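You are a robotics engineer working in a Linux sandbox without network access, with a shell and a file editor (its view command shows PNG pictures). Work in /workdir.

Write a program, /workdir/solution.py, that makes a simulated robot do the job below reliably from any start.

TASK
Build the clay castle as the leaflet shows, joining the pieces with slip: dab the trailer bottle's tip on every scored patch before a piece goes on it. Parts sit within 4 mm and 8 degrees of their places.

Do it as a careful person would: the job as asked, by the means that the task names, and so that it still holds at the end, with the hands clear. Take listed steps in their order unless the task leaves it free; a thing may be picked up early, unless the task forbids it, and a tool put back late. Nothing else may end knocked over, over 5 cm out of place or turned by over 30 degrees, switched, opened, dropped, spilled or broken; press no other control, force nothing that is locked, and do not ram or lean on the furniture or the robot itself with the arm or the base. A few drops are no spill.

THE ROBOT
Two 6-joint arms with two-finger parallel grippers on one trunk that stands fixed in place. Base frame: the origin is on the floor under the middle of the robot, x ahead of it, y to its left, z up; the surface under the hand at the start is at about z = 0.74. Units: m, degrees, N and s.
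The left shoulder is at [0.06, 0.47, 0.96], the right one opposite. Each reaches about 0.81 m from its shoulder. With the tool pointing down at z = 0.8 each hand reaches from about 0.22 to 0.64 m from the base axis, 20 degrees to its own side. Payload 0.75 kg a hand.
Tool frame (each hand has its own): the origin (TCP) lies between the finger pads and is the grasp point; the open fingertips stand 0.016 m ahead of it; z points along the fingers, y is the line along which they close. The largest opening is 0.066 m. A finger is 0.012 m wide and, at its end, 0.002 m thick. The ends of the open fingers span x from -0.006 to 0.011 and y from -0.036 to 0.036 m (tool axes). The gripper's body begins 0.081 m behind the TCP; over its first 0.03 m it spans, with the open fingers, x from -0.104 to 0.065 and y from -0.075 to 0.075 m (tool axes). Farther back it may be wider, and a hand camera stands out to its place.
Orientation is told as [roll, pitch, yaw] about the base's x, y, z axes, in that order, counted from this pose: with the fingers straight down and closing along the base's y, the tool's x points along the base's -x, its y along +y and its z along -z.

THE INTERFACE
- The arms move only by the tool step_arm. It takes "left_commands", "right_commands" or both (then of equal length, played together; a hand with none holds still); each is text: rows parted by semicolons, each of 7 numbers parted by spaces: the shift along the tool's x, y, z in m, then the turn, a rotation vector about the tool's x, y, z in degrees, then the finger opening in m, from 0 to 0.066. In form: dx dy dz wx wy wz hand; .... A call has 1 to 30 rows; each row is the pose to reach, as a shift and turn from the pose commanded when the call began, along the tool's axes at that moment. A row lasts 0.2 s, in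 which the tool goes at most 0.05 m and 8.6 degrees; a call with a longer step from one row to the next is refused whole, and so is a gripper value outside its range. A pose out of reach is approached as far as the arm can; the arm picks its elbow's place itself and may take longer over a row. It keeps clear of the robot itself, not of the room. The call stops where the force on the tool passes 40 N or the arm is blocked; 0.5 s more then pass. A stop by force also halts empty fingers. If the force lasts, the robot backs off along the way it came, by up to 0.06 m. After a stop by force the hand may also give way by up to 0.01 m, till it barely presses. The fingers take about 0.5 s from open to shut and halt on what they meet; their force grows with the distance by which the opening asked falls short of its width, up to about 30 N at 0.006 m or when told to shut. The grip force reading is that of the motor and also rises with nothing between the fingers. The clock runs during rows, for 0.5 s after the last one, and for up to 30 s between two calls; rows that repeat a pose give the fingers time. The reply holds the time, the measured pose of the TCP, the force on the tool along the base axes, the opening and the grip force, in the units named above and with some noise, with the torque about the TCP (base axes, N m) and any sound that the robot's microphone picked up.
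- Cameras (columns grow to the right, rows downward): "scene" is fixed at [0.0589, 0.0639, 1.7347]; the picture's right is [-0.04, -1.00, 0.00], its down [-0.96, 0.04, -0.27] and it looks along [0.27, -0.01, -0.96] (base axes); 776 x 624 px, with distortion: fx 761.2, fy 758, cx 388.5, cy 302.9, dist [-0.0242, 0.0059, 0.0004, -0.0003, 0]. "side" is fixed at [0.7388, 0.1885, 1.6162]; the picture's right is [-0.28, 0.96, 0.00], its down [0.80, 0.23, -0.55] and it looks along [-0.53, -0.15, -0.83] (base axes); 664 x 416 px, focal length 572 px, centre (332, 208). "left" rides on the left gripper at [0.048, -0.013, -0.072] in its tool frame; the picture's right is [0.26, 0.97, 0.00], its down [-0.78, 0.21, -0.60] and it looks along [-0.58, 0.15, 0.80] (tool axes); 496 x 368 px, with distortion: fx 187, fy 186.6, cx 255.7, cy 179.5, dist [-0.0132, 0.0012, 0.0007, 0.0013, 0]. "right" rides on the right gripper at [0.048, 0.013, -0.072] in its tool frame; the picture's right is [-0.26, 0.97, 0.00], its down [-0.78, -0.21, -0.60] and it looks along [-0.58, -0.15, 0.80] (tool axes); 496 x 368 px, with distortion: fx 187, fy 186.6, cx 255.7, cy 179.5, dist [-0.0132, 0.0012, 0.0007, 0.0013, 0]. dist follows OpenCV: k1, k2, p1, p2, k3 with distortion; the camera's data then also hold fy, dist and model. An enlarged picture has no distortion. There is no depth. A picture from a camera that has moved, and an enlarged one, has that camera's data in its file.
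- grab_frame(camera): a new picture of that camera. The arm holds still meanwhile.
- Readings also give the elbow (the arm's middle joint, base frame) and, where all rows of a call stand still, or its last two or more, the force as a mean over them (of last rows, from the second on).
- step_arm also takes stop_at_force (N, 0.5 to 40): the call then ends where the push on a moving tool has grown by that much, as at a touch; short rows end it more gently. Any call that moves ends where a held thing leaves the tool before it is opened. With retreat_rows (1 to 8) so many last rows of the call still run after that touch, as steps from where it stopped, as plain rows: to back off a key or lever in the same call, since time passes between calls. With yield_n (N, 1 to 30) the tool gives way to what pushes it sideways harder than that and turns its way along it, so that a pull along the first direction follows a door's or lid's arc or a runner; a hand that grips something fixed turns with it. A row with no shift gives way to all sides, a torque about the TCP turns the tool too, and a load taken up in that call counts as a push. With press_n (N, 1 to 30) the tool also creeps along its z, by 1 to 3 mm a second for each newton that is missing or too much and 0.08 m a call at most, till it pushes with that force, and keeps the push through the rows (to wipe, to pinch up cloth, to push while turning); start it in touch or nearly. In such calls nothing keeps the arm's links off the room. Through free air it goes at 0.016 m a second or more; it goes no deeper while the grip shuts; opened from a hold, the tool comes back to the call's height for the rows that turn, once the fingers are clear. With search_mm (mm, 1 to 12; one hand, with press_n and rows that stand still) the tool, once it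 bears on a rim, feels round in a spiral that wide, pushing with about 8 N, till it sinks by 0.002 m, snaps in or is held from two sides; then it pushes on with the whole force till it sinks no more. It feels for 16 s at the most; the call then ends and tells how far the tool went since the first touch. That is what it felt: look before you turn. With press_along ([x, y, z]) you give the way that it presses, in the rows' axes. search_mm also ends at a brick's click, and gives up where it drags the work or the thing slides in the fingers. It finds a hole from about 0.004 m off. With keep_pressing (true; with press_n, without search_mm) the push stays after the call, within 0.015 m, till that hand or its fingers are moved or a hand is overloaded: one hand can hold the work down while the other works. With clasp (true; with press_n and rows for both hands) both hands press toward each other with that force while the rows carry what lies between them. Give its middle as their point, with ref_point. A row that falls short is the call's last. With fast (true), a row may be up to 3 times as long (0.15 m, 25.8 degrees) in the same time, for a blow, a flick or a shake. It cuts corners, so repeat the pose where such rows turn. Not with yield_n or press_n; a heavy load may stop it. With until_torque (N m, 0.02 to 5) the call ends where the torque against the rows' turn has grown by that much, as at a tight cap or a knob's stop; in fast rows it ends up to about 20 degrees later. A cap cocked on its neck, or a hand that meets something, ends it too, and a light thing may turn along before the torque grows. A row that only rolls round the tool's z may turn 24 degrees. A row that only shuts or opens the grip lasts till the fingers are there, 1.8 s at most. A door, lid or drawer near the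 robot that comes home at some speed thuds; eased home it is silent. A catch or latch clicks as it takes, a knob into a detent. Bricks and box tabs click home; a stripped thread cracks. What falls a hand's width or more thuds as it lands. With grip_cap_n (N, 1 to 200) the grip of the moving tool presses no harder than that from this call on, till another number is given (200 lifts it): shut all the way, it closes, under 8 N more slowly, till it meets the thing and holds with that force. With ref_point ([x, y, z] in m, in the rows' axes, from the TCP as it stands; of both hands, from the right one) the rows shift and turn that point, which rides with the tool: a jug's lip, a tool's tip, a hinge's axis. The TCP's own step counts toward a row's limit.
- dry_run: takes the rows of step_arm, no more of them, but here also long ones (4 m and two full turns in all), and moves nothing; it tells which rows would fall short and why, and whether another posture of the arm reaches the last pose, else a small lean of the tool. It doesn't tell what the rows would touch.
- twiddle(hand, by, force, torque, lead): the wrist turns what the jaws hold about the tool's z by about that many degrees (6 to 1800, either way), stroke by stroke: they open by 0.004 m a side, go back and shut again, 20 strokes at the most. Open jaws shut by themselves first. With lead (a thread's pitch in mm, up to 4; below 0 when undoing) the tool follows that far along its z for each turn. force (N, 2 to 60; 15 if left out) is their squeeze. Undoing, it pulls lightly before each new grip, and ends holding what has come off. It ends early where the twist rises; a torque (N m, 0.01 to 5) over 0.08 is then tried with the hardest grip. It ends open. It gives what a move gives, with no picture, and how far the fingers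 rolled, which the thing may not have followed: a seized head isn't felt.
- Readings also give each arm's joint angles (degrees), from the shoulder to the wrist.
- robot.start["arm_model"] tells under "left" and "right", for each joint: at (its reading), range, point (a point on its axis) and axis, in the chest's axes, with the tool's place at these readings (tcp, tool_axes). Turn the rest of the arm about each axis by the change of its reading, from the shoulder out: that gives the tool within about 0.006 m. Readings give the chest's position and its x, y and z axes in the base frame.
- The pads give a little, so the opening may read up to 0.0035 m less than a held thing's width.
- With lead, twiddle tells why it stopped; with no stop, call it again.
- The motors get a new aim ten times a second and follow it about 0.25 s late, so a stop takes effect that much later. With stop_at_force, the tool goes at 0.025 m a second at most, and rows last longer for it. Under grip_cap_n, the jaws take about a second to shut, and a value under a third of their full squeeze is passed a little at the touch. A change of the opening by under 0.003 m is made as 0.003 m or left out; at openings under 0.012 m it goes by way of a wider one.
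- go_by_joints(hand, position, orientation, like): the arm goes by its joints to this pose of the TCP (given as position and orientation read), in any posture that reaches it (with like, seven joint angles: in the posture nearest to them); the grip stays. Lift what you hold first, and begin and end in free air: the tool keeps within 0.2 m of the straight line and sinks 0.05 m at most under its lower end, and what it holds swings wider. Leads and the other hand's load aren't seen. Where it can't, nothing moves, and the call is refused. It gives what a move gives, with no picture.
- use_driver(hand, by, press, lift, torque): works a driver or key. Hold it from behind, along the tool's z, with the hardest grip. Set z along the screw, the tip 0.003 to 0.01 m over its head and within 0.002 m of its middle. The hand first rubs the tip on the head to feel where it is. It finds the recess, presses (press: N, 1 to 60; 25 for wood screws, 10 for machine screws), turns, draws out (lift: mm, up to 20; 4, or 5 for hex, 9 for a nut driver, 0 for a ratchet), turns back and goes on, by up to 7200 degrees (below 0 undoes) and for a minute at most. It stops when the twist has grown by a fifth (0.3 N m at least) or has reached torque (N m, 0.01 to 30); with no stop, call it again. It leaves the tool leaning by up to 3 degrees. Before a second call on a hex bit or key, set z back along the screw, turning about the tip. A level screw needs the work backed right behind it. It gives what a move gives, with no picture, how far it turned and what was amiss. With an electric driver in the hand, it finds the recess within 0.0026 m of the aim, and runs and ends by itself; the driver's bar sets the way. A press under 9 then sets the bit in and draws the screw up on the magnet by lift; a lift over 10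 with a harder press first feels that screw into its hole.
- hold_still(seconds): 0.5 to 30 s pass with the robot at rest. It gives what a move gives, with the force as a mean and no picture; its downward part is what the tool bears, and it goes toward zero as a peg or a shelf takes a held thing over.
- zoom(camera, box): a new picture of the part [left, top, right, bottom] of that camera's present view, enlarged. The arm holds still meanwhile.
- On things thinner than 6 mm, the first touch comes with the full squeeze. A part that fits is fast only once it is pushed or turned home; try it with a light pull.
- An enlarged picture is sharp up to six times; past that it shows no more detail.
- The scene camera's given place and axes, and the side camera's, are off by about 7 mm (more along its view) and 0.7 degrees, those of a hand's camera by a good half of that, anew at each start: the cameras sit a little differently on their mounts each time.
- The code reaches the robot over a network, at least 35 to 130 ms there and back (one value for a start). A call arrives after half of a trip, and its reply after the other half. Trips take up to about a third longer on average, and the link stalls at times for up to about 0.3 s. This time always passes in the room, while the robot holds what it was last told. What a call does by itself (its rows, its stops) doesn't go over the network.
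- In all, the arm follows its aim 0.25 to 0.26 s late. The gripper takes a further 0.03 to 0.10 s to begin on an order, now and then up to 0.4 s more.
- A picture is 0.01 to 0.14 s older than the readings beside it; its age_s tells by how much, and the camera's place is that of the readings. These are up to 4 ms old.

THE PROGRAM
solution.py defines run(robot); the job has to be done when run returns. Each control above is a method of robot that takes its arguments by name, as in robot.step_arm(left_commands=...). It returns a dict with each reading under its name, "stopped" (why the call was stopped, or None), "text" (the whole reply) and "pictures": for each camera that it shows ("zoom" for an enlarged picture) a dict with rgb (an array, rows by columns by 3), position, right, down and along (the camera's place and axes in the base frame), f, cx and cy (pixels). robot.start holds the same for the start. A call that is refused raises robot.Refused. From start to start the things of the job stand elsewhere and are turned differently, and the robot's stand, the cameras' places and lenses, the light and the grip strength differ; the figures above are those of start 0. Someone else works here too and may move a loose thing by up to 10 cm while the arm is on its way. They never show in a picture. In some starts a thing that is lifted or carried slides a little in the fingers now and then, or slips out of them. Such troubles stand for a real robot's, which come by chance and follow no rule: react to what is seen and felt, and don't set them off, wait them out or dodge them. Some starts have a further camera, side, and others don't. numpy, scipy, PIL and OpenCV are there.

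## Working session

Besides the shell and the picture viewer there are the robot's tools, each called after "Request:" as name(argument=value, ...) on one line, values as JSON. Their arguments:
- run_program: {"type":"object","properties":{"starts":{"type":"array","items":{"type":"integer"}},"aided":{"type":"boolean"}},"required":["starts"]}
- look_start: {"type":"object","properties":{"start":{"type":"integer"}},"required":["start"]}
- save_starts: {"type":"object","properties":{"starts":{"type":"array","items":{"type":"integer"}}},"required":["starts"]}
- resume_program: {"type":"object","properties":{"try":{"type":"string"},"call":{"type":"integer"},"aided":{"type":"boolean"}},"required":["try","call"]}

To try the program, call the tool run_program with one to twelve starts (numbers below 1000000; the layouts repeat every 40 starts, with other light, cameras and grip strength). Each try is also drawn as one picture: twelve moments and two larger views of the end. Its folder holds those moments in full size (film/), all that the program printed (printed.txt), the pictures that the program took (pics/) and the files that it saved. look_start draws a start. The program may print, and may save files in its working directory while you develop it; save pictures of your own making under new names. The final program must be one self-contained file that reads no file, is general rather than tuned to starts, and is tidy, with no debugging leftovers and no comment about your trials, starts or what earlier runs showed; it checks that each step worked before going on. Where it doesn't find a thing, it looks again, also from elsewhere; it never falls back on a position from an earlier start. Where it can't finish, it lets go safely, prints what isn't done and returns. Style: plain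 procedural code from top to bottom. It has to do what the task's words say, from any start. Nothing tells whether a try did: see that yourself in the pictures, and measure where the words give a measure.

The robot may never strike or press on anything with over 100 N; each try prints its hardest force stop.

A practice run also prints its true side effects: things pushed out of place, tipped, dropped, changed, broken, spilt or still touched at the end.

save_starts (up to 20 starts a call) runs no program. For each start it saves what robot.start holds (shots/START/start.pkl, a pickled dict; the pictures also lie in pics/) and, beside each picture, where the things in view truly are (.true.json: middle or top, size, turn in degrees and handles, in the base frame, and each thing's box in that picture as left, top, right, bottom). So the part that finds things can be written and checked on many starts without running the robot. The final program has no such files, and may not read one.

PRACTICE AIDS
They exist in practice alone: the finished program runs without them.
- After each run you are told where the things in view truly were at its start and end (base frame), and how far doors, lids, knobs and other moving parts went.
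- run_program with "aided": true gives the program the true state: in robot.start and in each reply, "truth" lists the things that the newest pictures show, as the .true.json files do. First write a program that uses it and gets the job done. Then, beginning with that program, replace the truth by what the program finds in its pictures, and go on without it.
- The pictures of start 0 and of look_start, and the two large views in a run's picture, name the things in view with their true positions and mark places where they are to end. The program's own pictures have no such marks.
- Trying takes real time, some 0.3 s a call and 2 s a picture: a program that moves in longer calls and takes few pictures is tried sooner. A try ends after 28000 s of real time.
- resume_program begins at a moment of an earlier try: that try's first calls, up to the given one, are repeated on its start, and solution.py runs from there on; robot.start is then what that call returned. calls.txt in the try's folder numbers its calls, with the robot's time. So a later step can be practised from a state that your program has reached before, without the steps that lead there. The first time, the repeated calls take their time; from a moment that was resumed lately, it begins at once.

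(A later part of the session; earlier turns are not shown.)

```bash
cd /workdir && cat dev/p3_survey.py dev/p4_arm.py
```

```text
# ---------------------------------------------------------------- the table as the scene camera shows it

FINE, COARSE = 0.6 * MM, 1.2 * MM


def plan_view(eye, low, high, pixel):
    """An empty view from the eye straight down on the rectangle low..high of the board's level."""
    size = np.round((high - low)[::-1] / pixel).astype(int)
    centre = (high - eye[:2])[::-1] / pixel
    return make_view(np.zeros((size[1], size[0], 3), np.uint8), pose([[0, -1, 0], [-1, 0, 0], [0, 0, -1]], eye),
                     (eye[2] - BOARD_Z) / pixel, *centre)


def lens_of(view):
    return np.array([[view.f, 0, view.centre[0]], [0, view.f, view.centre[1]], [0, 0, 1]])


def paint(target, source, like=None):
    """Draw a view into another from the same place; with like, at that picture's exposure."""
    warp = lens_of(target) @ target.T[:3, :3].T @ source.T[:3, :3] @ np.linalg.inv(lens_of(source))
    size = tuple(int(n) for n in target.size)
    rgb = cv2.warpPerspective(source.rgb, warp, size, borderMode=cv2.BORDER_REPLICATE)
    if like is None:
        target.rgb = rgb
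        return
    inside = cv2.warpPerspective(np.full(source.rgb.shape[:2], 255, np.uint8), warp, size) == 255
    x, y, width, height = cv2.boundingRect(inside.astype(np.uint8))
    if width:
        part = np.s_[y:y + height, x:x + width]
        mask = inside[part][..., None]
        wanted, got = (cv2.blur(((image[part] + 1.0) * mask).astype(np.float32), (41, 41)) for image in (like, rgb))
        np.copyto(target.rgb[part], np.clip(rgb[part] * wanted / np.maximum(got, 1e-3), 0, 255), "unsafe", mask)


def find_board(picture):
    """The board's pose, from its outline in the whole scene picture."""
    view = plan_view(picture.T[:3, 3], np.array([0.0, -0.85]), np.array([0.85, 0.75]), 2.5 * MM)
    paint(view, picture)
    maps, best = edge_maps(view, 2), (0, None)
    for yaw in np.arange(-105, -74.9, 1.0) * DEG:
        board = body("board", pose(rot_z(yaw), (0.4, 0, TABLE_Z)))
        _, pixels, normals = edge_points(view, board, 8)
        places = np.array([(x, y, TABLE_Z) for x in np.arange(0.25, 0.6, 0.004) for y in np.arange(-0.3, 0.2, 0.004)])
        shifts = (project(view, places) - project(view, board.T[:3, 3])).astype(np.float32)
        score = look_up(maps, direction_layer(normals), pixels[:, 0] + shifts[:, :1], pixels[:, 1] + shifts[:, 1:])
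        ends = np.abs(normals[:, 0]) > 0.7
        far = ~ends & (pixels[:, 1] < pixels[:, 1].mean())
        score = score[:, ends].mean(1) + 0.8 * score[:, far].mean(1) + 0.4 * score[:, ~ends & ~far].mean(1)
        best = max(best, (score.max(), pose(rot_z(yaw), places[score.argmax()])), key=lambda b: b[0])
    return body("board", best[1])


def tile_boxes(picture, points):
    """Boxes, each a third of the picture wide and high, that cover these points."""
    size = picture.size // 3
    pixels = project(picture, points)
    pixels = pixels[((pixels > 0) & (pixels < picture.size)).all(1)]
    boxes = []
    while len(pixels):
        left = pixels[:, 0].min()
        top = pixels[pixels[:, 0] < left + size[0] - 16, 1].min()
        corner = np.clip(np.array([left, top], int) - 8, 0, picture.size - size)
        boxes.append([int(n) for n in (*corner, *(corner + size))])
        pixels = pixels[~((pixels >= corner) & (pixels <= corner + size)).all(1)]
    return boxes


def silhouette(view, things):
    mask = np.zeros(view.size[::-1], np.uint8)
    for thing in things:
        for part in thing.shape.parts:
            hull = cv2.convexHull(np.round(8 * project(view, apply(thing.T, part.corners))).astype(np.int32))
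            cv2.fillConvexPoly(mask, hull, 1, shift=3)
    return mask


def grown(mask, pixels):
    return cv2.dilate(mask, cv2.getStructuringElement(cv2.MORPH_ELLIPSE, (2 * pixels + 1,) * 2))


def clay_map(view, board):
    """How much each pixel of a plan view has the colour of lit clay (0 to 1); the floor is the sample."""
    colours = cv2.GaussianBlur(channels(view), (0, 0), 1.0)
    on_board = colours[silhouette(view, [board]) > 0]
    clay = np.median(on_board[on_board[:, 1] > np.percentile(on_board[:, 1], 94)], 0)
    return clay_tint(colours, clay) * np.clip((colours[..., 1] - clay[1] + 0.34) / 0.24, 0, 1)


def off_board(board, point):
    """How far a point lies outside the board's outline (below 0: inside)."""
    return (np.abs(apply(inverse(board.T), point)[:2]) - board.shape.corners.max(0)[:2]).max()


def resting(kind, R, view, pixel, board):
    """The thing turned by R with its middle at this pixel and its lowest corner on the ground."""
    shape = SHAPES[kind]
    drop = -((shape.corners - shape.middle) @ R[2]).min()
    z = drop + (BOARD_Z if off_board(board, onto_level(view, pixel, BOARD_Z + drop)) < 0 else TABLE_Z)
    return body(kind, pose(R, onto_level(view, pixel, z) - R @ shape.middle))


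def lying_faces(kind):
    """The turns from upright that lay a thing flat in another way."""
    side, end, over = rot_x(90 * DEG), rot_y(90 * DEG), rot_x(180 * DEG)
    if "wall" in kind:
        return [side, end]
    return {"roof": [over, side], "cone": [rot_x(124 * DEG)], "spire": [rot_x(126 * DEG)]}.get(kind, [side])


def attitudes(kind, how):
    """Turns that cover the ways a thing can be "upright", "lying" flat or "leaning"."""
    shape = SHAPES[kind]
    if how == "upright":
        count = int(2 * np.pi * max(shape.radius, 0.03) / (5 * MM) / shape.turns) if shape.turns else 1
        return [rot_z(2 * np.pi * k / count / max(shape.turns, 1)) for k in range(count)]
    box = kind not in ("roof", "spire", "cone", "bottle")
    if how == "lying":
        return [rot_z(yaw * DEG) @ R for R in lying_faces(kind) for yaw in range(0, 180 if box else 360, 9)
                if kind != "turret"]
    tilts = np.arange(15, 1 + (45 if kind == "turret" else 90 if box else 135 if kind in ("spire", "cone") else 180), 15)
    rolls = {0: [0], 2: [0, 25, 65, 90, 115, 155], 4: [0, 30, 60]}[shape.turns]
    return [rot_z(yaw * DEG) @ rot_x(tilt * DEG) @ rot_z(roll * DEG) for tilt in tilts for roll in rolls
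            for yaw in range(0, 180 if box and tilt == 90 else 360, 12)]


def seat_spread(thing, shift_mm, turn_deg):
    """How a thing can be off: along its support if it stands flat, else in any way."""
    if thing.flat:
        return spread([shift_mm, shift_mm, 0.15], [0.15, 0.15, turn_deg])
    return spread([shift_mm] * 3, [turn_deg] * 3)


def candidates(survey, kind, seed, how):
    """The best fitting poses of one kind of thing near a pixel of the coarse plan."""
    coarse, shape = survey.coarse, SHAPES[kind]
    reach = int(0.7 * shape.radius / COARSE) + 4
    step = 1 if how == "upright" and reach < 40 else 2
    shifts = np.mgrid[-reach:reach + 1:step, -reach:reach + 1:step].reshape(2, -1).T.astype(np.float32)
    shifts = shifts[np.hypot(*shifts.T) <= reach]
    maps, rough, inner = edge_maps(coarse, 2), [], inner_points(shape, 40)
    for R in attitudes(kind, how):
        thing = resting(kind, R, coarse, seed, survey.board)
        _, pixels, normals = edge_points(coarse, thing, max(4, 0.12 * shape.radius / COARSE), plain=True)
        if len(pixels) > 8:
            inside = project(coarse, apply(thing.T, inner)).astype(np.float32)
            score = look_up(maps, direction_layer(normals), pixels[:, 0] + shifts[:, :1],
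                            pixels[:, 1] + shifts[:, 1:]).mean(1)
            if "stand" not in kind:
                score += 0.4 * look_up(survey.clay[None], 0, inside[:, 0] + shifts[:, :1],
                                       inside[:, 1] + shifts[:, 1:]).mean(1)
            for _ in range(1 if how == "leaning" else 2):
                rough.append((score.max(), R, seed + shifts[score.argmax()]))
                score[np.hypot(*(shifts - shifts[score.argmax()]).T) < 4] = 0
    found = []
    for _, R, pixel in sorted(rough, key=lambda r: -r[0])[:12 if how == "leaning" else 8 if "wall" in kind else 4]:
        thing = resting(kind, R, coarse, pixel, survey.board)
        thing.flat = how != "leaning"
        judge(survey, thing, seat_spread(thing, 2.0, 6.0))
        found.append(thing)
    return found


def judge(survey, thing, factor):
    """Fit a thing to the fine plan; score it by its edges and by how well it covers a clay-coloured area."""
    view = cropped(survey.fine, middle_of(thing), thing.shape.radius + 0.02, FINE)
    fit(view, [thing], [freedom([thing], factor)], [PLATFORM], survey.things, step=3)
    mask = silhouette(survey.coarse, [thing])
    x, y, width, height = cv2.boundingRect(mask)
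    part = np.s_[max(y - 12, 0):y + height + 12, max(x - 12, 0):x + width + 12]
    mask, clay, rest = mask[part], survey.clay[part], survey.explained[part] == 0
    covered = clay[mask > 0].sum()
    beside = clay[(grown(mask, 8) > grown(mask, 1)) & rest].sum()
    colour = 0.4 * covered / max(mask.sum(), 1) + 0.3 * covered / max(covered + 2 * beside, 1)
    on_table = apply(inverse(survey.board.T), middle_of(thing))[1] > -0.125
    thing.score = on_table * (thing.match * thing.seen / (thing.seen + 8) + (0.6 if "stand" in thing.kind else colour))


def prepare_survey(fine, board, leaflet):
    small = cv2.resize(fine.rgb[:fine.size[1] // 2 * 2, :fine.size[0] // 2 * 2], None, fx=0.5, fy=0.5,
                       interpolation=cv2.INTER_AREA)
    coarse = make_view(small, fine.T, fine.f / 2, *((fine.centre - 0.5) / 2))
    worked = body("board", board.T)
    worked.shape = solid([block((-520, 420), (-145, 225), (0, 9))])
    barred = grown(silhouette(coarse, [leaflet]), 2) | (1 - silhouette(coarse, [worked]))
    return Record(fine=fine, coarse=coarse, board=board, clay=clay_map(coarse, board), barred=barred,
                  explained=barred, things=[])


def accept(survey, thing):
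    survey.things.append(thing)
    survey.explained = survey.explained | grown(silhouette(survey.coarse, [thing]), 2)


def seeds_of(survey):
    """Pixels in the clay-coloured areas that no thing explains yet, each with the size of its area."""
    mask = ((survey.clay > 0.5) & (survey.explained == 0)).astype(np.uint8)
    count, labels, stats, middles = cv2.connectedComponentsWithStats(cv2.morphologyEx(
        cv2.morphologyEx(mask, cv2.MORPH_CLOSE, np.ones((3, 3), np.uint8)), cv2.MORPH_OPEN, np.ones((4, 4), np.uint8)))
    seeds = []
    for label in range(1, count):
        area = stats[label, cv2.CC_STAT_AREA] * COARSE ** 2
        if area > 1.6e-4:
            seeds.append((middles[label], area))
            depth = cv2.distanceTransform((labels == label).astype(np.uint8), cv2.DIST_L2, 3)
            for _ in range(min(int(area / 12e-4), 4)):
                cv2.circle(depth, tuple(int(n) for n in seeds[-1][0]), int(max(depth.max(), 0.022 / COARSE)), 0, -1)
                if depth.max() > 3:
                    seeds.append((np.array(cv2.minMaxLoc(depth)[3], float), area))
    return seeds


def likelihood(survey, thing, how):
    """Things mostly stand on the board, seldom lie far from it, and hardly where a close look found nothing."""
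    outside = off_board(survey.board, middle_of(thing))
    inland = outside < -0.025
    refuted = sum(0.05 + 0.07 * (kind == thing.kind) for kind, point in WORLD.refuted
                  if np.linalg.norm(point - middle_of(thing)) < 0.03)
    return (0.1 * (how == "upright" and inland) - (how == "leaning") * (0.05 + 0.15 * inland)
            - 3 * max(outside - 0.05, 0) - min(refuted, 0.3))


def detect(survey, missing, seeds=None):
    """Look for the missing kinds: first for clear cases that stand, then in any attitude. Gives the things found."""
    found, missing, tried = [], list(missing), {}
    for ways, enough in ((["upright"], 1.15), (["upright", "lying"], 1.1), (["upright", "lying", "leaning"], 1.1),
                         (["upright", "lying", "leaning"], 0.85)):
        pool = []
        for (seed, area), kind, how in itertools.product(seeds or seeds_of(survey), sorted(set(missing)), ways):
            if area > 0.2 * SHAPES[kind].radius ** 2 and (how == "upright" or "stand" not in kind and kind != "floor"):
                key = (*seed.astype(int) // 3, kind, how)
                if key not in tried:
                    tried[key] = candidates(survey, kind, seed, how)
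                    for thing in tried[key]:
                        thing.score += likelihood(survey, thing, how)
                pool += tried[key]
        claimed = survey.explained > survey.barred
        for thing in sorted(pool, key=lambda t: -t.score - 3 * t.shape.radius):
            mask = silhouette(survey.coarse, [thing])
            if thing.kind not in missing or thing.score < enough or not mask.any() or claimed[mask > 0].mean() > 0.45:
                continue
            claimed |= grown(mask, 2) > 0
            if "leaning" in ways or off_board(survey.board, middle_of(thing)) < -0.015 or thing.score > enough + 0.3:
                accept(survey, thing)
                missing.remove(thing.kind)
                found.append(thing)
                thing.rivals = [t.T for t in sorted(pool, key=lambda t: -t.score) if t.kind == thing.kind
                                and np.linalg.norm(middle_of(t) - middle_of(thing)) < 0.02][:6]
    return found


# ---------------------------------------------------------------- the arms

TOOL_DOWN = np.diag([-1.0, 1.0, -1.0])
UPPER_ARM = np.array([0.0596, 0, 0.3])
FOREARM, WRIST_TO_TOOL, WIDEST = 0.3, 0.1997, 0.066
LOWEST = np.array([-120, -70, 36, -150, 18, -166]) * DEG
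HIGHEST = np.array([120, 66, 160, 150, 116, 166]) * DEG
PLAY = np.array([0.25, 0.72, 0.36, 0.1, 0.1, 0.22]) * DEG
SAG = np.array([0.0, 1.15, 0.0, 0.0, 0.5, 0.0]) * DEG
ERROR_SPREAD = np.r_[np.array([1.2, 1.2, 1.2, 2.2, 2.2, 2.2]) * DEG, [1.5 * MM] * 3, [0.35 * DEG] * 3,
                     12 * MM, 12 * MM, 2 * MM, 0.15 * DEG, 0.15 * DEG, 0.8 * DEG, [0.9 * MM] * 3, [0.2 * DEG] * 3]


def shoulder_of(arm):
    return np.array([0.06, -0.47 * arm.side, 0.96])


def nearest_arm(point):
    return min(WORLD.arms, key=lambda arm: np.linalg.norm(shoulder_of(arm) - point))


def links(arm, q):
    """The elbow, the wrist and the tool's pose at these joint readings."""
    upper = rot_z(arm.side * q[0]) @ rot_y(q[1])
    lower = upper @ rot_y(q[2])
    R = lower @ rot_z(arm.side * q[3]) @ rot_y(q[4]) @ rot_z(arm.side * q[5])
    elbow = shoulder_of(arm) + upper @ UPPER_ARM
    wrist = elbow + FOREARM * lower[:, 2]
    return elbow, wrist, pose(R, wrist + WRIST_TO_TOOL * R[:, 2])


def joints_of(arm, T):
    """The joint readings for read tool poses (any leading axes); NaN where a pose is out of reach."""
    x, y, z = np.moveaxis(T[..., :3, 3] - WRIST_TO_TOOL * T[..., :3, 2] - shoulder_of(arm), -1, 0)
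    waist, out, upper = np.arctan2(y, x), np.hypot(x, y), np.linalg.norm(UPPER_ARM)
    cosine = (out * out + z * z - upper ** 2 - FOREARM ** 2) / (2 * upper * FOREARM)
    bend = np.arccos(np.where(np.abs(cosine) <= 1, cosine, np.nan))
    crank = np.arctan2(UPPER_ARM[0], UPPER_ARM[2])
    lean = np.arctan2(out, z) - np.arctan2(FOREARM * np.sin(bend), upper + FOREARM * np.cos(bend)) - crank
    pitch = (lean + bend + crank)[..., None]
    radial = np.cos(waist)[..., None] * T[..., 0, :3] + np.sin(waist)[..., None] * T[..., 1, :3]
    across = np.cos(waist)[..., None] * T[..., 1, :3] - np.sin(waist)[..., None] * T[..., 0, :3]
    under = np.cos(pitch) * radial - np.sin(pitch) * T[..., 2, :3]
    along = np.sin(pitch) * radial + np.cos(pitch) * T[..., 2, :3]
    return np.stack([arm.side * waist, lean, bend + crank, arm.side * np.arctan2(across[..., 2], under[..., 2]),
                     np.arccos(np.clip(along[..., 2], -1, 1)),
                     arm.side * np.arctan2(along[..., 1], -along[..., 0])], -1)


def small_move(twist):
    return pose(rot_about(twist[3:]), twist[:3])


def base_error(error):
    return twisted(np.eye(4), error[12:18], np.array([0.4, 0, BOARD_Z]))


def tool_at(arm, q=None, error=None):
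    """Where the fingers truly are at these readings. The error holds offsets of the joints, of the tool,
    of the base against the scene picture, and a rest that is true only near the last look."""
    q = arm.q if q is None else q
    error = arm.error if error is None else error
    return base_error(error) @ links(arm, q + error[:6])[2] @ small_move(error[6:12] + error[18:])


def joints_for(arm, T):
    """The readings at which the fingers truly have these poses."""
    error = arm.error
    return joints_of(arm, inverse(base_error(error)) @ T @ inverse(small_move(error[6:12] + error[18:]))) - error[:6]


def joint_room(q):
    """How far the nearest joint is from the end of its useful range (below 0: out of reach)."""
    return np.nan_to_num(np.minimum(q - LOWEST, HIGHEST - q).min(-1), nan=-1.0)


def read_pose(reply, arm):
    R = Rotation.from_euler("xyz", reply[arm.name + "_orientation"], degrees=True).as_matrix()
    return pose(R @ TOOL_DOWN, reply[arm.name + "_position"])


def take_readings(reply):
    WORLD.time = reply["t"]
    for arm in WORLD.arms:
        arm.q = joints_of(arm, read_pose(reply, arm))
        if np.isnan(arm.q).any():
            arm.q = np.delete(np.array(reply[arm.name + "_joint angles"], float), 2) * DEG
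        arm.opening = reply[arm.name + "_opening"]


def new_arm(name, start):
    arm = Record(name=name, side=1.0 if name == "right" else -1.0, asked=WIDEST, held=None, grip=None, width=0.0,
                 error=np.zeros(24), doubt=np.diag(ERROR_SPREAD ** 2), last_look=None, looks=0, fingers_found=False,
                 clay=None, adrift=False,
                 way=np.zeros(6), lag=np.zeros(6), last_settled=np.zeros(6), parked=False)
    tool = read_pose(start, arm)
    arm.command = pose(TOOL_DOWN if np.trace(TOOL_DOWN @ tool[:3, :3]) > 2.99 else tool[:3, :3],
                       tool[:3, 3] + 0.005 * UP)
    arm.lens = view_of(start["pictures"][name])
    arm.mount = inverse(tool) @ arm.lens.T
    return arm


def send(arm, poses, **options):
    """Command these read poses, in rows short enough for the arm."""
    rows = []
    for T in poses:
        last = rows[-1] if rows else arm.command
        twist = twist_between(last, T)
        count = int(max(np.linalg.norm(twist[:3]) / 0.048, np.linalg.norm(twist[3:]) / (8.3 * DEG))) + 1
        rows += [twisted(last, twist * k / count, last[:3, 3]) for k in range(1, count + 1)]
    for first in range(0, len(rows), 30):
        steps = [inverse(arm.command) @ T for T in rows[first:first + 30]]
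        text = ";".join(" ".join(f"{n:.6f}" for n in (*S[:3, 3], *rot_vector(S[:3, :3]) / DEG, arm.asked))
                        for S in steps)
        reply = WORLD.robot.step_arm(**{arm.name + "_commands": text}, **options)
        take_readings(reply)
        arm.command = arm.command @ steps[-1]
        arm.command[:3, :3] = Rotation.from_matrix(arm.command[:3, :3]).as_matrix()
        dropped = arm.held is not None and ("left the tool" in reply["text"] or arm.opening < 3 * MM)
        if dropped:
            arm.held.lost, arm.held = True, None
        if dropped or reply["stopped"] or "out of reach" in reply["text"]:
            if reply["stopped"]:
                arm.command = read_pose(reply, arm)
            else:
                arm.command = links(arm, arm.q - expected_lag(arm, arm.q, arm.way))[2]
            arm.way, arm.adrift = np.zeros(6), True
            raise Trouble(f"the {arm.name} hand lost its hold" if dropped else
                          f"the {arm.name} arm stopped: {reply['stopped'] or 'out of reach'}")


def expected_lag(arm, q, way):
    """How far weight and friction leave the joints from their aims after they have moved that way."""
    load = np.linalg.norm((links(arm, q)[1] - shoulder_of(arm))[:2]) / 0.47
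    return arm.lag + SAG * [1, 1.6 * load - 0.6, 1, 1, 1, 1] - way * PLAY * [1, load, 1, 1, 1, 1]


def drive(arm, legs):
    """Go through joint readings, each in at least so many rows, aiming past them by the expected lag."""
    if not min(joint_room(goal) for goal, _ in legs) > -5 * DEG:
        raise Trouble(f"the {arm.name} arm cannot reach there")
    last, poses = arm.q, []
    for goal, rows in legs:
        twist = twist_between(links(arm, last)[2], links(arm, goal)[2])
        rows = max(rows, int(max(np.linalg.norm(twist[:3]) / 0.04, np.linalg.norm(twist[3:]) / (7.5 * DEG),
                                 np.abs(goal - last).max() / (7.5 * DEG))) + 1)
        arm.way = np.where(np.abs(goal - last) > 0.05 * DEG, np.sign(goal - last), arm.way)
        poses += [links(arm, q - expected_lag(arm, q, arm.way))[2] for q in np.linspace(last, goal, rows + 1)[1:]]
        last = goal
    arm.parked = False
    send(arm, poses)


def raised(arm, q, shift):
    """Readings for the tool, or the foot of what it holds, shifted upward and leaning slightly, so that on the way
    back to q the three big joints all turn forward: only then does their friction repeat."""
    foot = np.eye(4) if arm.held is None else arm.grip
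    now = links(arm, q)[2] @ foot
    J = np.array([twist_between(now, links(arm, q + 1e-5 * e)[2] @ foot) / 1e-5 for e in np.eye(6)]).T
    leads = -np.array([0.4, 0.95]) * DEG * np.linalg.norm(shift) / (12 * MM)
    return q + np.linalg.lstsq(np.vstack([J[:3], np.eye(6)[[0, 2]], 0.01 * J[3:]]), np.r_[shift, leads, 0, 0, 0],
                               rcond=None)[0]


def settle(arm, goal, before=(), way=UP, touch=False):
    """Come down slowly on these readings. Gives the height by which the tool stayed above them."""
    legs = list(before)
    run = (goal - (legs[-1][0] if legs else arm.q))[:3] / DEG
    if (run < [0.15, 0.35, 0.4]).any() or run.max() > 4:
        legs.append((raised(arm, goal, 12 * MM * way), int(np.clip(np.abs(run).max() / 1.2, 3, 7))))
    drive(arm, legs + [(goal, 5)])
    short = tool_at(arm)[2, 3] - tool_at(arm, goal)[2, 3]
    if not touch and arm.adrift:
        arm.command, arm.adrift = links(arm, arm.q - expected_lag(arm, arm.q, arm.way))[2], False
    elif not touch and short < 8 * MM:
        arm.lag = arm.lag + (arm.q - goal) * (0.55 if np.abs(goal - arm.last_settled).max() < 6 * DEG else 0.9)
        arm.last_settled = goal
    return short


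def set_fingers(arm, opening):
    arm.asked = float(np.clip(opening, 0, WIDEST))
    send(arm, [arm.command])
```

```bash
cd /workdir && cat dev/p5_identify.py dev/p6_travel.py dev/p7_look.py
```

```text
# ---------------------------------------------------------------- which piece it is, and which way up

LONG_WALLS = ("window wall", "gate wall")


def give_variants(thing):
    """List what a thing with this outline could be. What stands is taken as the right way up till seen otherwise."""
    turns = [np.eye(3)]
    if "wall" in thing.kind or thing.kind in ("tower", "turret"):
        turns.append(rot_x(np.pi))
    if thing.kind == "turret":
        turns += [turn(angle * DEG) for turn in (rot_x, rot_y) for angle in (90, -90)]
    middle = thing.shape.middle
    kinds = LONG_WALLS[-sum(t.kind in LONG_WALLS for t in WORLD.pieces):] if thing.kind in LONG_WALLS else [thing.kind]
    thing.variants = [Record(kind=kind, turn=pose(R, middle - R @ middle)) for kind in kinds for R in turns]
    for variant in thing.variants:
        variant.odds = (tilt_of(thing.T @ variant.turn) < 10 * DEG) * (1.0 if thing.kind == "turret" else 2.5)
    choose_variant(thing)


def choose_variant(thing):
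    thing.variants.sort(key=lambda v: -v.odds)
    best = thing.variants[0]
    thing.kind, thing.shape, thing.T = best.kind, SHAPES[best.kind], thing.T @ best.turn
    back = inverse(best.turn)
    for variant in thing.variants:
        variant.turn = back @ variant.turn
    thing.known = len(thing.variants) == 1 or best.odds - thing.variants[1].odds > 2


def scoring(view, thing, patch, blockers):
    """How strongly scored a patch looks, point by point (NaN where it is not seen well), and these points."""
    x, y, z, half_x, half_y = patch
    points = apply(thing.T, np.stack(np.meshgrid(x + np.arange(-half_x, half_x, 0.5 * MM),
                                                 y + np.arange(-half_y, half_y, 0.5 * MM), [z]), -1)[:, :, 0])
    pixels = project(view, points).astype(np.float32)
    light = np.log(cv2.remap(view.rgb, pixels, None, cv2.INTER_LINEAR).mean(2).astype(np.float32) + 10)
    strength = np.abs(cv2.GaussianBlur(light, (0, 0), 0.6) - cv2.GaussianBlur(light, (0, 0), 3.5))
    sight = view.T[:3, 3] - points.mean((0, 1))
    distance = np.linalg.norm(sight)
    unseen = hidden(view.T[:3, 3], points.reshape(-1, 3), without(blockers, thing), 1.0 * MM).reshape(strength.shape)
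    unseen |= ((pixels < 2) | (pixels > view.size - 3)).any(2)
    unseen |= sight @ thing.T[:3, 2] < 0.22 * distance or distance / view.f > 0.9 * MM
    return np.where(unseen, np.nan, strength), points


def weigh(view, thing, blockers):
    """Add what this picture says for each variant: scoring where it belongs, and the outlines of the openings."""
    blockers, outlines = without(blockers, thing), []
    sight = view.T[:3, 3] - middle_of(thing)
    distance = np.linalg.norm(sight)
    for variant in thing.variants:
        trial = body(variant.kind, thing.T @ variant.turn)
        trial.known = True
        for patch in trial.shape.scored:
            strength, _ = scoring(view, trial, patch * [1, 1, 1, 0.8, 0.8], blockers)
            if np.isnan(strength).mean() < 0.4:
                variant.odds += np.clip(4.5 * np.log(np.nanmedian(strength) / 0.05 + 1e-6), -3, 3)
        if trial.shape.openings and abs(sight @ trial.T[:3, 1]) > 0.25 * distance:
            points, pixels, normals = edge_points(view, trial, 2.0, (), blockers)
            local = np.abs(apply(inverse(trial.T), points) - trial.shape.middle)
            inner = (local < trial.shape.corners.max(0) - trial.shape.middle - np.array([3, -1, 3]) * MM).all(1)
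            offset, clear = nearest_edges(view, pixels[inner], normals[inner], 2.5) if inner.any() else (0, np.zeros(0))
            on_edge = (np.abs(offset) < 1.5) * np.minimum(clear / 0.6, 1)
            outlines.append((on_edge - 0.45).sum() * 2.0 * distance / view.f / (6 * MM))
    for variant, evidence in zip(thing.variants, outlines):
        variant.odds += max(evidence - max(outlines), -4)
    choose_variant(thing)


def tell_long_walls_apart():
    """One is the gate wall and one the window wall: settle it once their looks differ enough."""
    walls = [t for t in WORLD.pieces if t.kind in LONG_WALLS and not t.lost]
    if len(walls) == 2:
        leads = [np.subtract(*(max([v.odds for v in wall.variants if v.kind == kind], default=-99)
                               for kind in LONG_WALLS)) for wall in walls]
        if abs(leads[0] - leads[1]) > 3.5:
            for wall, kind in zip(walls, LONG_WALLS[::1 if leads[0] > leads[1] else -1]):
                wall.variants = [v for v in wall.variants if v.kind == kind]
                choose_variant(wall)


# ---------------------------------------------------------------- free ways

def present():
    """The things whose place is known and which no hand holds."""
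    return [t for t in WORLD.things if not t.lost and all(t is not arm.held for arm in WORLD.arms)]


def hand_solids(tool, opening):
    fingers = [body(f"finger {side}", tool @ pose(None, (0, side * opening / 2, 0))) for side in (1, -1)]
    return fingers + [body("palm", tool)]


def with_load(arm, tool):
    """The hand's solids at this pose, with what it holds."""
    if arm.held is None:
        return hand_solids(tool, arm.asked)
    return hand_solids(tool, arm.width) + [body(arm.held.kind, tool @ arm.grip)]


def gap(movers, things, far=0.03):
    """About the least distance between two groups of solids (below 0 if they overlap), or far if it is more."""
    middles = np.array([middle_of(t) for t in things]).reshape(-1, 3)
    radii = np.array([t.shape.radius for t in things])
    for mover in movers:
        for i in np.flatnonzero(np.linalg.norm(middles - middle_of(mover), axis=1) - radii < mover.shape.radius + far):
            T = inverse(things[i].T) @ mover.T
            own, other = mover.shape, things[i].shape
            apart = np.linalg.norm(apply(T, own.middles)[:, None] - other.middles, axis=2)
            for j, k in np.argwhere(apart - own.radii[:, None] - other.radii < far):
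                a, b = own.parts[j], other.parts[k]
                if (apply(T, a.corners) @ b.planes[:, :3].T + b.planes[:, 3]).min(0).max() < far:
                    depths = [apply(move, one.dots) @ two.planes[:, :3].T + two.planes[:, 3]
                              for one, two, move in ((a, b, T), (b, a, inverse(T)))]
                    far = min(far, max(min(d.max(1).min() for d in depths), *(d.min(0).max() for d in depths)))
    return far


def discomfort(arm, tools):
    """For true poses of the tool: a cost that grows with its tilt and near the joints' ends; infinite out of reach."""
    room = joint_room(joints_for(arm, tools))
    tilt = np.arccos(np.clip(-tools[..., 2, 2], -1, 1))
    cost = (tilt / (45 * DEG)) ** 2 + 2 * np.clip(1 - room / (18 * DEG), 0, 1) ** 2
    return np.where((room > 0) & (tilt < 63 * DEG), cost, np.inf)


def lifted(arm, q, height):
    """Readings for the tool so much higher, drawn in toward the shoulder where the arm would be too short."""
    _, wrist, tool = links(arm, q)
    out = wrist + height * UP - shoulder_of(arm)
    allowed = np.sqrt(max(np.linalg.norm(wrist - shoulder_of(arm)), 0.585) ** 2 - out[2] ** 2)
    inward = out * [1, 1, 0] * max(1 - allowed / np.linalg.norm(out[:2]), 0)
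    higher = joints_of(arm, shifted(tool, height * UP - inward))
    if not np.abs(higher - q).max() < 70 * DEG:
        higher = q - np.eye(6)[1] * height / 0.5
    return np.clip(higher, np.minimum(LOWEST, q), np.maximum(HIGHEST, q))


def steps_between(arm, a, b):
    twist = twist_between(links(arm, a)[2], links(arm, b)[2])
    return np.linspace(a, b, int(np.linalg.norm(twist[:3]) / 0.02 + np.abs(b - a).max() / (14 * DEG)) + 2)[1:]


def way_to(arm, goal):
    """Legs that lead to the goal readings, as high over the things as is needed."""
    things = present() + WORLD.fixtures
    ends = [tool_at(arm, q) for q in (arm.q, goal)]
    end_gaps = [gap(with_load(arm, T), things) for T in ends]
    far = np.linalg.norm(twist_between(*ends) * [1, 1, 0, 0.1, 0.1, 0.1]) > 0.05
    lowest = BOARD_Z + (0.10 if arm.held is None else 0.055) * far
    best = (-1.0, None)
    for extra in (0, 0.025, 0.05, 0.08, 0.12, 0.17):
        level = max(lowest, min(T[2, 3] for T in ends)) + extra
        vias = [lifted(arm, q, level - T[2, 3]) for q, T in zip((arm.q, goal), ends) if level > T[2, 3] + 4 * MM]
        spare = 1.0
        for q in np.vstack([steps_between(arm, a, b) for a, b in zip([arm.q] + vias, vias + [goal])]):
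            tool = tool_at(arm, q)
            needed = min([22 * MM] + [g - 3 * MM + 0.4 * np.linalg.norm(twist_between(T, tool) * [1, 1, 0, .1, .1, .1])
                                      for g, T in zip(end_gaps, ends)])
            spare = min(spare, gap(with_load(arm, tool), things, needed + 1 * MM) - needed)
            if spare < best[0]:
                break
        best = max(best, (spare, vias), key=lambda b: b[0])
        if spare >= 0:
            break
    if best[0] < -14 * MM:
        raise Trouble(f"the {arm.name} hand has no free way")
    return [(q, 1) for q in best[1]]


def approach(arm, tool):
    """Travel to a pose in free air and come to rest on it from above."""
    goal = joints_for(arm, tool)
    if not joint_room(goal) > -4 * DEG:
        raise Trouble(f"the {arm.name} arm cannot reach there")
    settle(arm, goal, way_to(arm, raised(arm, goal, 12 * MM * UP)))


def back_off(arm, shift):
    """Move the tool straight by this shift."""
    goal = joints_for(arm, shifted(tool_at(arm), shift))
    if not (joint_room(goal) > -4 * DEG and np.abs(goal - arm.q).max() < 45 * DEG):
        goal = lifted(arm, arm.q, np.linalg.norm(shift))
    drive(arm, [(arm.q + 0.3 * (goal - arm.q), 2), (goal, 2)])


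def park(arm):
    if not arm.parked:
        goal = joints_of(arm, pose(TOOL_DOWN, (0.3, -0.6 * arm.side, 1.0)))
        drive(arm, way_to(arm, goal) + [(goal, 1)])
        arm.parked = True


# ---------------------------------------------------------------- looking with a hand camera

def corners_of(*things):
    return np.vstack([apply(t.T, t.shape.corners) for t in things])


def hand_view(arm, points, least=0.5):
    """An enlarged picture of the hand's camera that holds these points, and at least that share of its field."""
    lens, tool = arm.lens, tool_at(arm)
    lens.T = tool @ arm.mount
    pixels = project(lens, points)
    low, high = np.clip([pixels.min(0) - 18, pixels.max(0) + 18], 0, lens.size)
    size = (lens.size * np.clip(((high - low) / lens.size).max(), least, 0.9)).astype(int)
    corner = np.clip((low + high - size) / 2, 0, lens.size - size).astype(int)
    reply = WORLD.robot.zoom(camera=arm.name, box=[int(n) for n in (*corner, *(corner + size))])
    view = view_of(reply["pictures"]["zoom"])
    view.T = lens.T
    view.riders = hand_solids(tool, arm.opening + MM * (arm.held is not None))[:2]
    return view


def find_fingers(arm):
    """Measure how the camera sits against the open fingers."""
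    set_fingers(arm, WIDEST)
    tool = tool_at(arm)
    view = hand_view(arm, apply(tool, np.array([[0, -0.04, 0], [0, 0.04, 0]])), 0.4)
    fingers, view.riders = view.riders, []
    for finger in fingers:
        finger.shape = solid(finger.shape.parts[:1])
    match = fit(view, fingers, [freedom(None, spread(3, 0.35), view.T[:3, 3].copy())], step=3)
    if match > 0.55:
        arm.mount = inverse(tool) @ view.T
    return match > 0.55


def colours_of(view, thing, others):
    """The picture's colours at points of a thing that the others do not hide."""
    points = apply(thing.T, inner_points(thing.shape, 80))
    pixels = project(view, points[~hidden(view.T[:3, 3], points, without(others, thing), 2 * MM)]).astype(int)
    pixels = pixels[((pixels >= 0) & (pixels < view.size)).all(1)]
    return channels(view)[pixels[:, 1], pixels[:, 0]]


def best_fit(view, things, focus, freedoms_for, tries, clay=None, **options):
    """Fit, try by try, till all agrees well. A try is a width of the freedoms and, if any, another pose for the
    first focus to start from. With clay, that focus must have this colour. Gives the best quality and freedoms."""
    movers = [view] + view.riders + things
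    start, best = [t.T for t in movers], (-1.0,)
    for width, rival in tries:
        for thing, T in zip(movers, start):
            thing.T = T
        if rival is not None:
            focus[0].T = rival
        freedoms = freedoms_for(width)
        overall = fit(view, things, freedoms, **options)
        quality = min([overall + 0.15] + [min(t.match * min(t.seen / 25, 1), t.firm + 0.3) for t in focus])
        quality -= 0.02 * width
        if clay is not None:
            tints = clay_tint(colours_of(view, focus[0], view.riders), clay)
            quality *= min(tints.sum() / (0.7 * len(tints) + 1), 1)
        if quality > best[0]:
            best = (quality, freedoms, [t.T for t in movers], [(t.seen, t.match, t.firm) for t in things])
        if quality > (0.68 if rival is None else 0.85):
            break
    for thing, T in zip(movers, best[2]):
        thing.T = T
    for thing, marks in zip(things, best[3]):
        thing.seen, thing.match, thing.firm = marks
    return best[:2]


def fit_held(arm, view):
    """Measure how the held thing sits in the fingers; it may have slid or swung about the pads."""
    held, tool = arm.held, tool_at(arm)
    held.T = tool @ arm.first_grip
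    pads = apply(tool, PADS)

    def freedoms_for(width):
        return [freedom([held], spread([1.5 * width, 0.5, 1.5 * width], [1.2, 2.5 * width, 1.2], tool[:3, :3]), pads)]

    quality, _ = best_fit(view, [held], [held], freedoms_for, [(width, None) for width in (1, 2.5, 5, 5)], step=3)
    if quality < 0.35:
        raise Trouble(f"the {held.kind} is not seen in the fingers")
    arm.grip = inverse(tool) @ held.T
    distance, angle = miss_of(arm.grip, arm.first_grip)
    if distance > 4 * MM or angle > 4 * DEG:
        arm.first_grip = arm.grip
    view.riders.append(held)


def loose_spread(thing, width):
    """How far a thing may be from where it was last seen."""
    if thing.flat:
        turn = min(2.5, 0.07 / thing.shape.radius) * (thing.shape.turns > 0)
        return seat_spread(thing, 1.8 * width, turn * width)
    return spread(3.0 * width, [6 * width, 6 * width, 6 * width * (thing.shape.turns > 0)], thing.T[:3, :3])


def camera_doubt(arm):
    """Let the local part of the arm's error fade with the way gone; gives how the errors move the tool."""
    kept = np.exp(-np.linalg.norm(arm.q - arm.last_look) / (25 * DEG)) if arm.last_look is not None else 1.0
    scale = np.r_[np.ones(18), np.full(6, kept)]
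    arm.error, arm.last_look = arm.error * scale, arm.q
    arm.doubt = arm.doubt * np.outer(scale, scale) + np.diag(ERROR_SPREAD ** 2 * (1.001 - scale ** 2))
    tool = tool_at(arm)
    return np.array([twist_between(tool, tool_at(arm, error=arm.error + 1e-5 * e)) / 1e-5 for e in np.eye(24)]).T


def look(arm, focus, points, least=0.5, rivals=(), widest=2.5):
    """Take a picture of these points and fit all that it shows. This corrects the arm's error, the grip, and
    the poses of the things in focus. Out of focus, the castle's floor is the steadiest mark."""
    J = camera_doubt(arm)
    tool = tool_at(arm)
    view = hand_view(arm, points, least)
    if arm.held is not None:
        fit_held(arm, view)
    camera, S = view.T, J @ arm.doubt @ J.T
    things = view.things = [t for t in present() + [WORLD.board]
                            if among(t, focus) or len(edge_points(view, t, 8, plain=True)[0]) > 5]
    before = [t.T for t in things]
    if not focus and sum(len(edge_points(view, t, 4, things, view.riders)[0]) for t in things) < 100:
        return view

    def freedoms_for(width):
        return [freedom(None, np.linalg.cholesky(S), tool[:3, 3])] + [
            freedom([t], loose_spread(t, width if among(t, focus) else 0.35 if t is WORLD.floor else 0.8))
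            for t in things]

    tries = [(1.5, T) for T in rivals] + [(w, None) for w in ((1, 1, widest, widest) if arm.looks > 1 else [1] * 8)]
    doubtful = focus and not focus[0].sure
    quality, freedoms = best_fit(view, things, focus, freedoms_for, tries, arm.clay if doubtful else None,
                                 screens=[PLATFORM, WORLD.leaflet])
    if quality < (0.5 if doubtful else 0.42):
        for thing, T in zip(things, before):
            thing.T = T
        arm.looks = min(arm.looks, 2)
        raise Trouble(f"the {focus[0].kind if focus else 'table'} is not where the {arm.name} hand expected it")
    if arm.clay is None and among(WORLD.floor, things) and WORLD.floor.seen * WORLD.floor.match > 40:
        arm.clay = np.median(colours_of(view, WORLD.floor, things + view.riders), 0)
    for thing, T in zip(things, before):
        fitted, kept = thing.T, among(thing, focus)
        if len(thing.variants) > 1 and thing.match > 0.6 and (kept or thing.flat and not thing.known):
            weigh(view, thing, things + view.riders)
        if not kept and thing is not WORLD.floor:
            thing.T = T @ inverse(fitted) @ thing.T
        thing.missed = thing.seen > 60 and thing.match < 0.2
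    tell_long_walls_apart()
    gain = arm.doubt @ J.T @ np.linalg.inv(S)
    for _ in range(3):
        arm.error = arm.error + gain @ twist_between(tool_at(arm), view.T @ inverse(camera) @ tool)
    arm.doubt = arm.doubt - gain @ (S - freedoms[0].covariance) @ gain.T
    arm.looks += 1
    return view


def unseen_from(arm, tool, points, things):
    """How many of these points the camera would not show from this pose of the tool."""
    arm.lens.T = tool @ arm.mount
    eye, pixels = arm.lens.T[:3, 3], project(arm.lens, points)
    unseen = hidden(eye, points, with_load(arm, tool), 6 * MM) | hidden(eye, points + 2 * MM * UP, things)
    return (unseen | ((pixels < 25) | (pixels > arm.lens.size - 25)).any(1)).sum()


def go_view(arm, point, distance, wanted, marks=np.zeros((0, 3))):
    """Bring the camera that far from a point, as nearly in the wanted direction from it as is comfortable,
    and with the marks in view."""
    leans = [np.eye(3)] + [rot_about(np.array([np.cos(a), np.sin(a), 0]) * tilt * DEG)
                           for tilt in (15, 30, 45) for a in np.arange(8) * np.pi / 4]
    turns = np.array([lean @ rot_z(yaw * DEG) @ TOOL_DOWN for lean in leans for yaw in range(0, 360, 20)])
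    sight = arm.mount[:3, :3] @ rot_x((20 if len(marks) else 12) * DEG) @ UP
    tools = np.tile(np.eye(4), (len(turns), 1, 1))
    tools[:, :3, :3], tools[:, :3, 3] = turns, point - turns @ (arm.mount[:3, 3] + distance * sight)
    cost = discomfort(arm, tools) + 5 * (1 + turns @ sight @ wanted / np.linalg.norm(wanted))
    cost += 0.3 * np.nan_to_num(np.abs(joints_for(arm, tools) - arm.q).max(1))
    things = present() + WORLD.fixtures

    def hindrance(i):
        eye = apply(tools[i], arm.mount[:3, 3])
        if gap(with_load(arm, tools[i]), things) < (22 if arm.looks else 29) * MM or hidden(
                eye, np.array([point + 0.04 * (eye - point) / distance]), without(things, TABLE)).any():
            return np.inf
        return 0.7 * unseen_from(arm, tools[i], marks, things)

    best, total = cheapest(cost, hindrance)
    if total == np.inf:
        raise Trouble(f"the {arm.name} hand finds no place to look from")
    goal = joints_for(arm, tools[best])
    drive(arm, way_to(arm, goal) + [(goal, 3), (goal, 1)])


def use_arm(arm):
    """Clear the other arm away; on first use, learn this one's errors from a few looks at the board."""
    park(without(WORLD.arms, arm)[0])
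    for attempt in range(7):
        if arm.looks >= 3 and arm.fingers_found:
            return
        point = apply(WORLD.board.T, [arm.side * (0.1, 0.0, 0.17)[attempt % 3], 0, 0.03])
        wanted = np.array([(-0.5, 0.0, 1), (-0.1, -0.8 * arm.side, 1), (-0.3, 0.4 * arm.side, 1)][attempt % 3])
        arm.asked = WIDEST
        go_view(arm, point, 0.25 if arm.looks else 0.3, wanted)
        arm.fingers_found = arm.fingers_found or find_fingers(arm)
        try:
            look(arm, [], point[None], 0.8)
        except Trouble:
            continue
    raise Trouble(f"the {arm.name} hand does not recognise the table")
```

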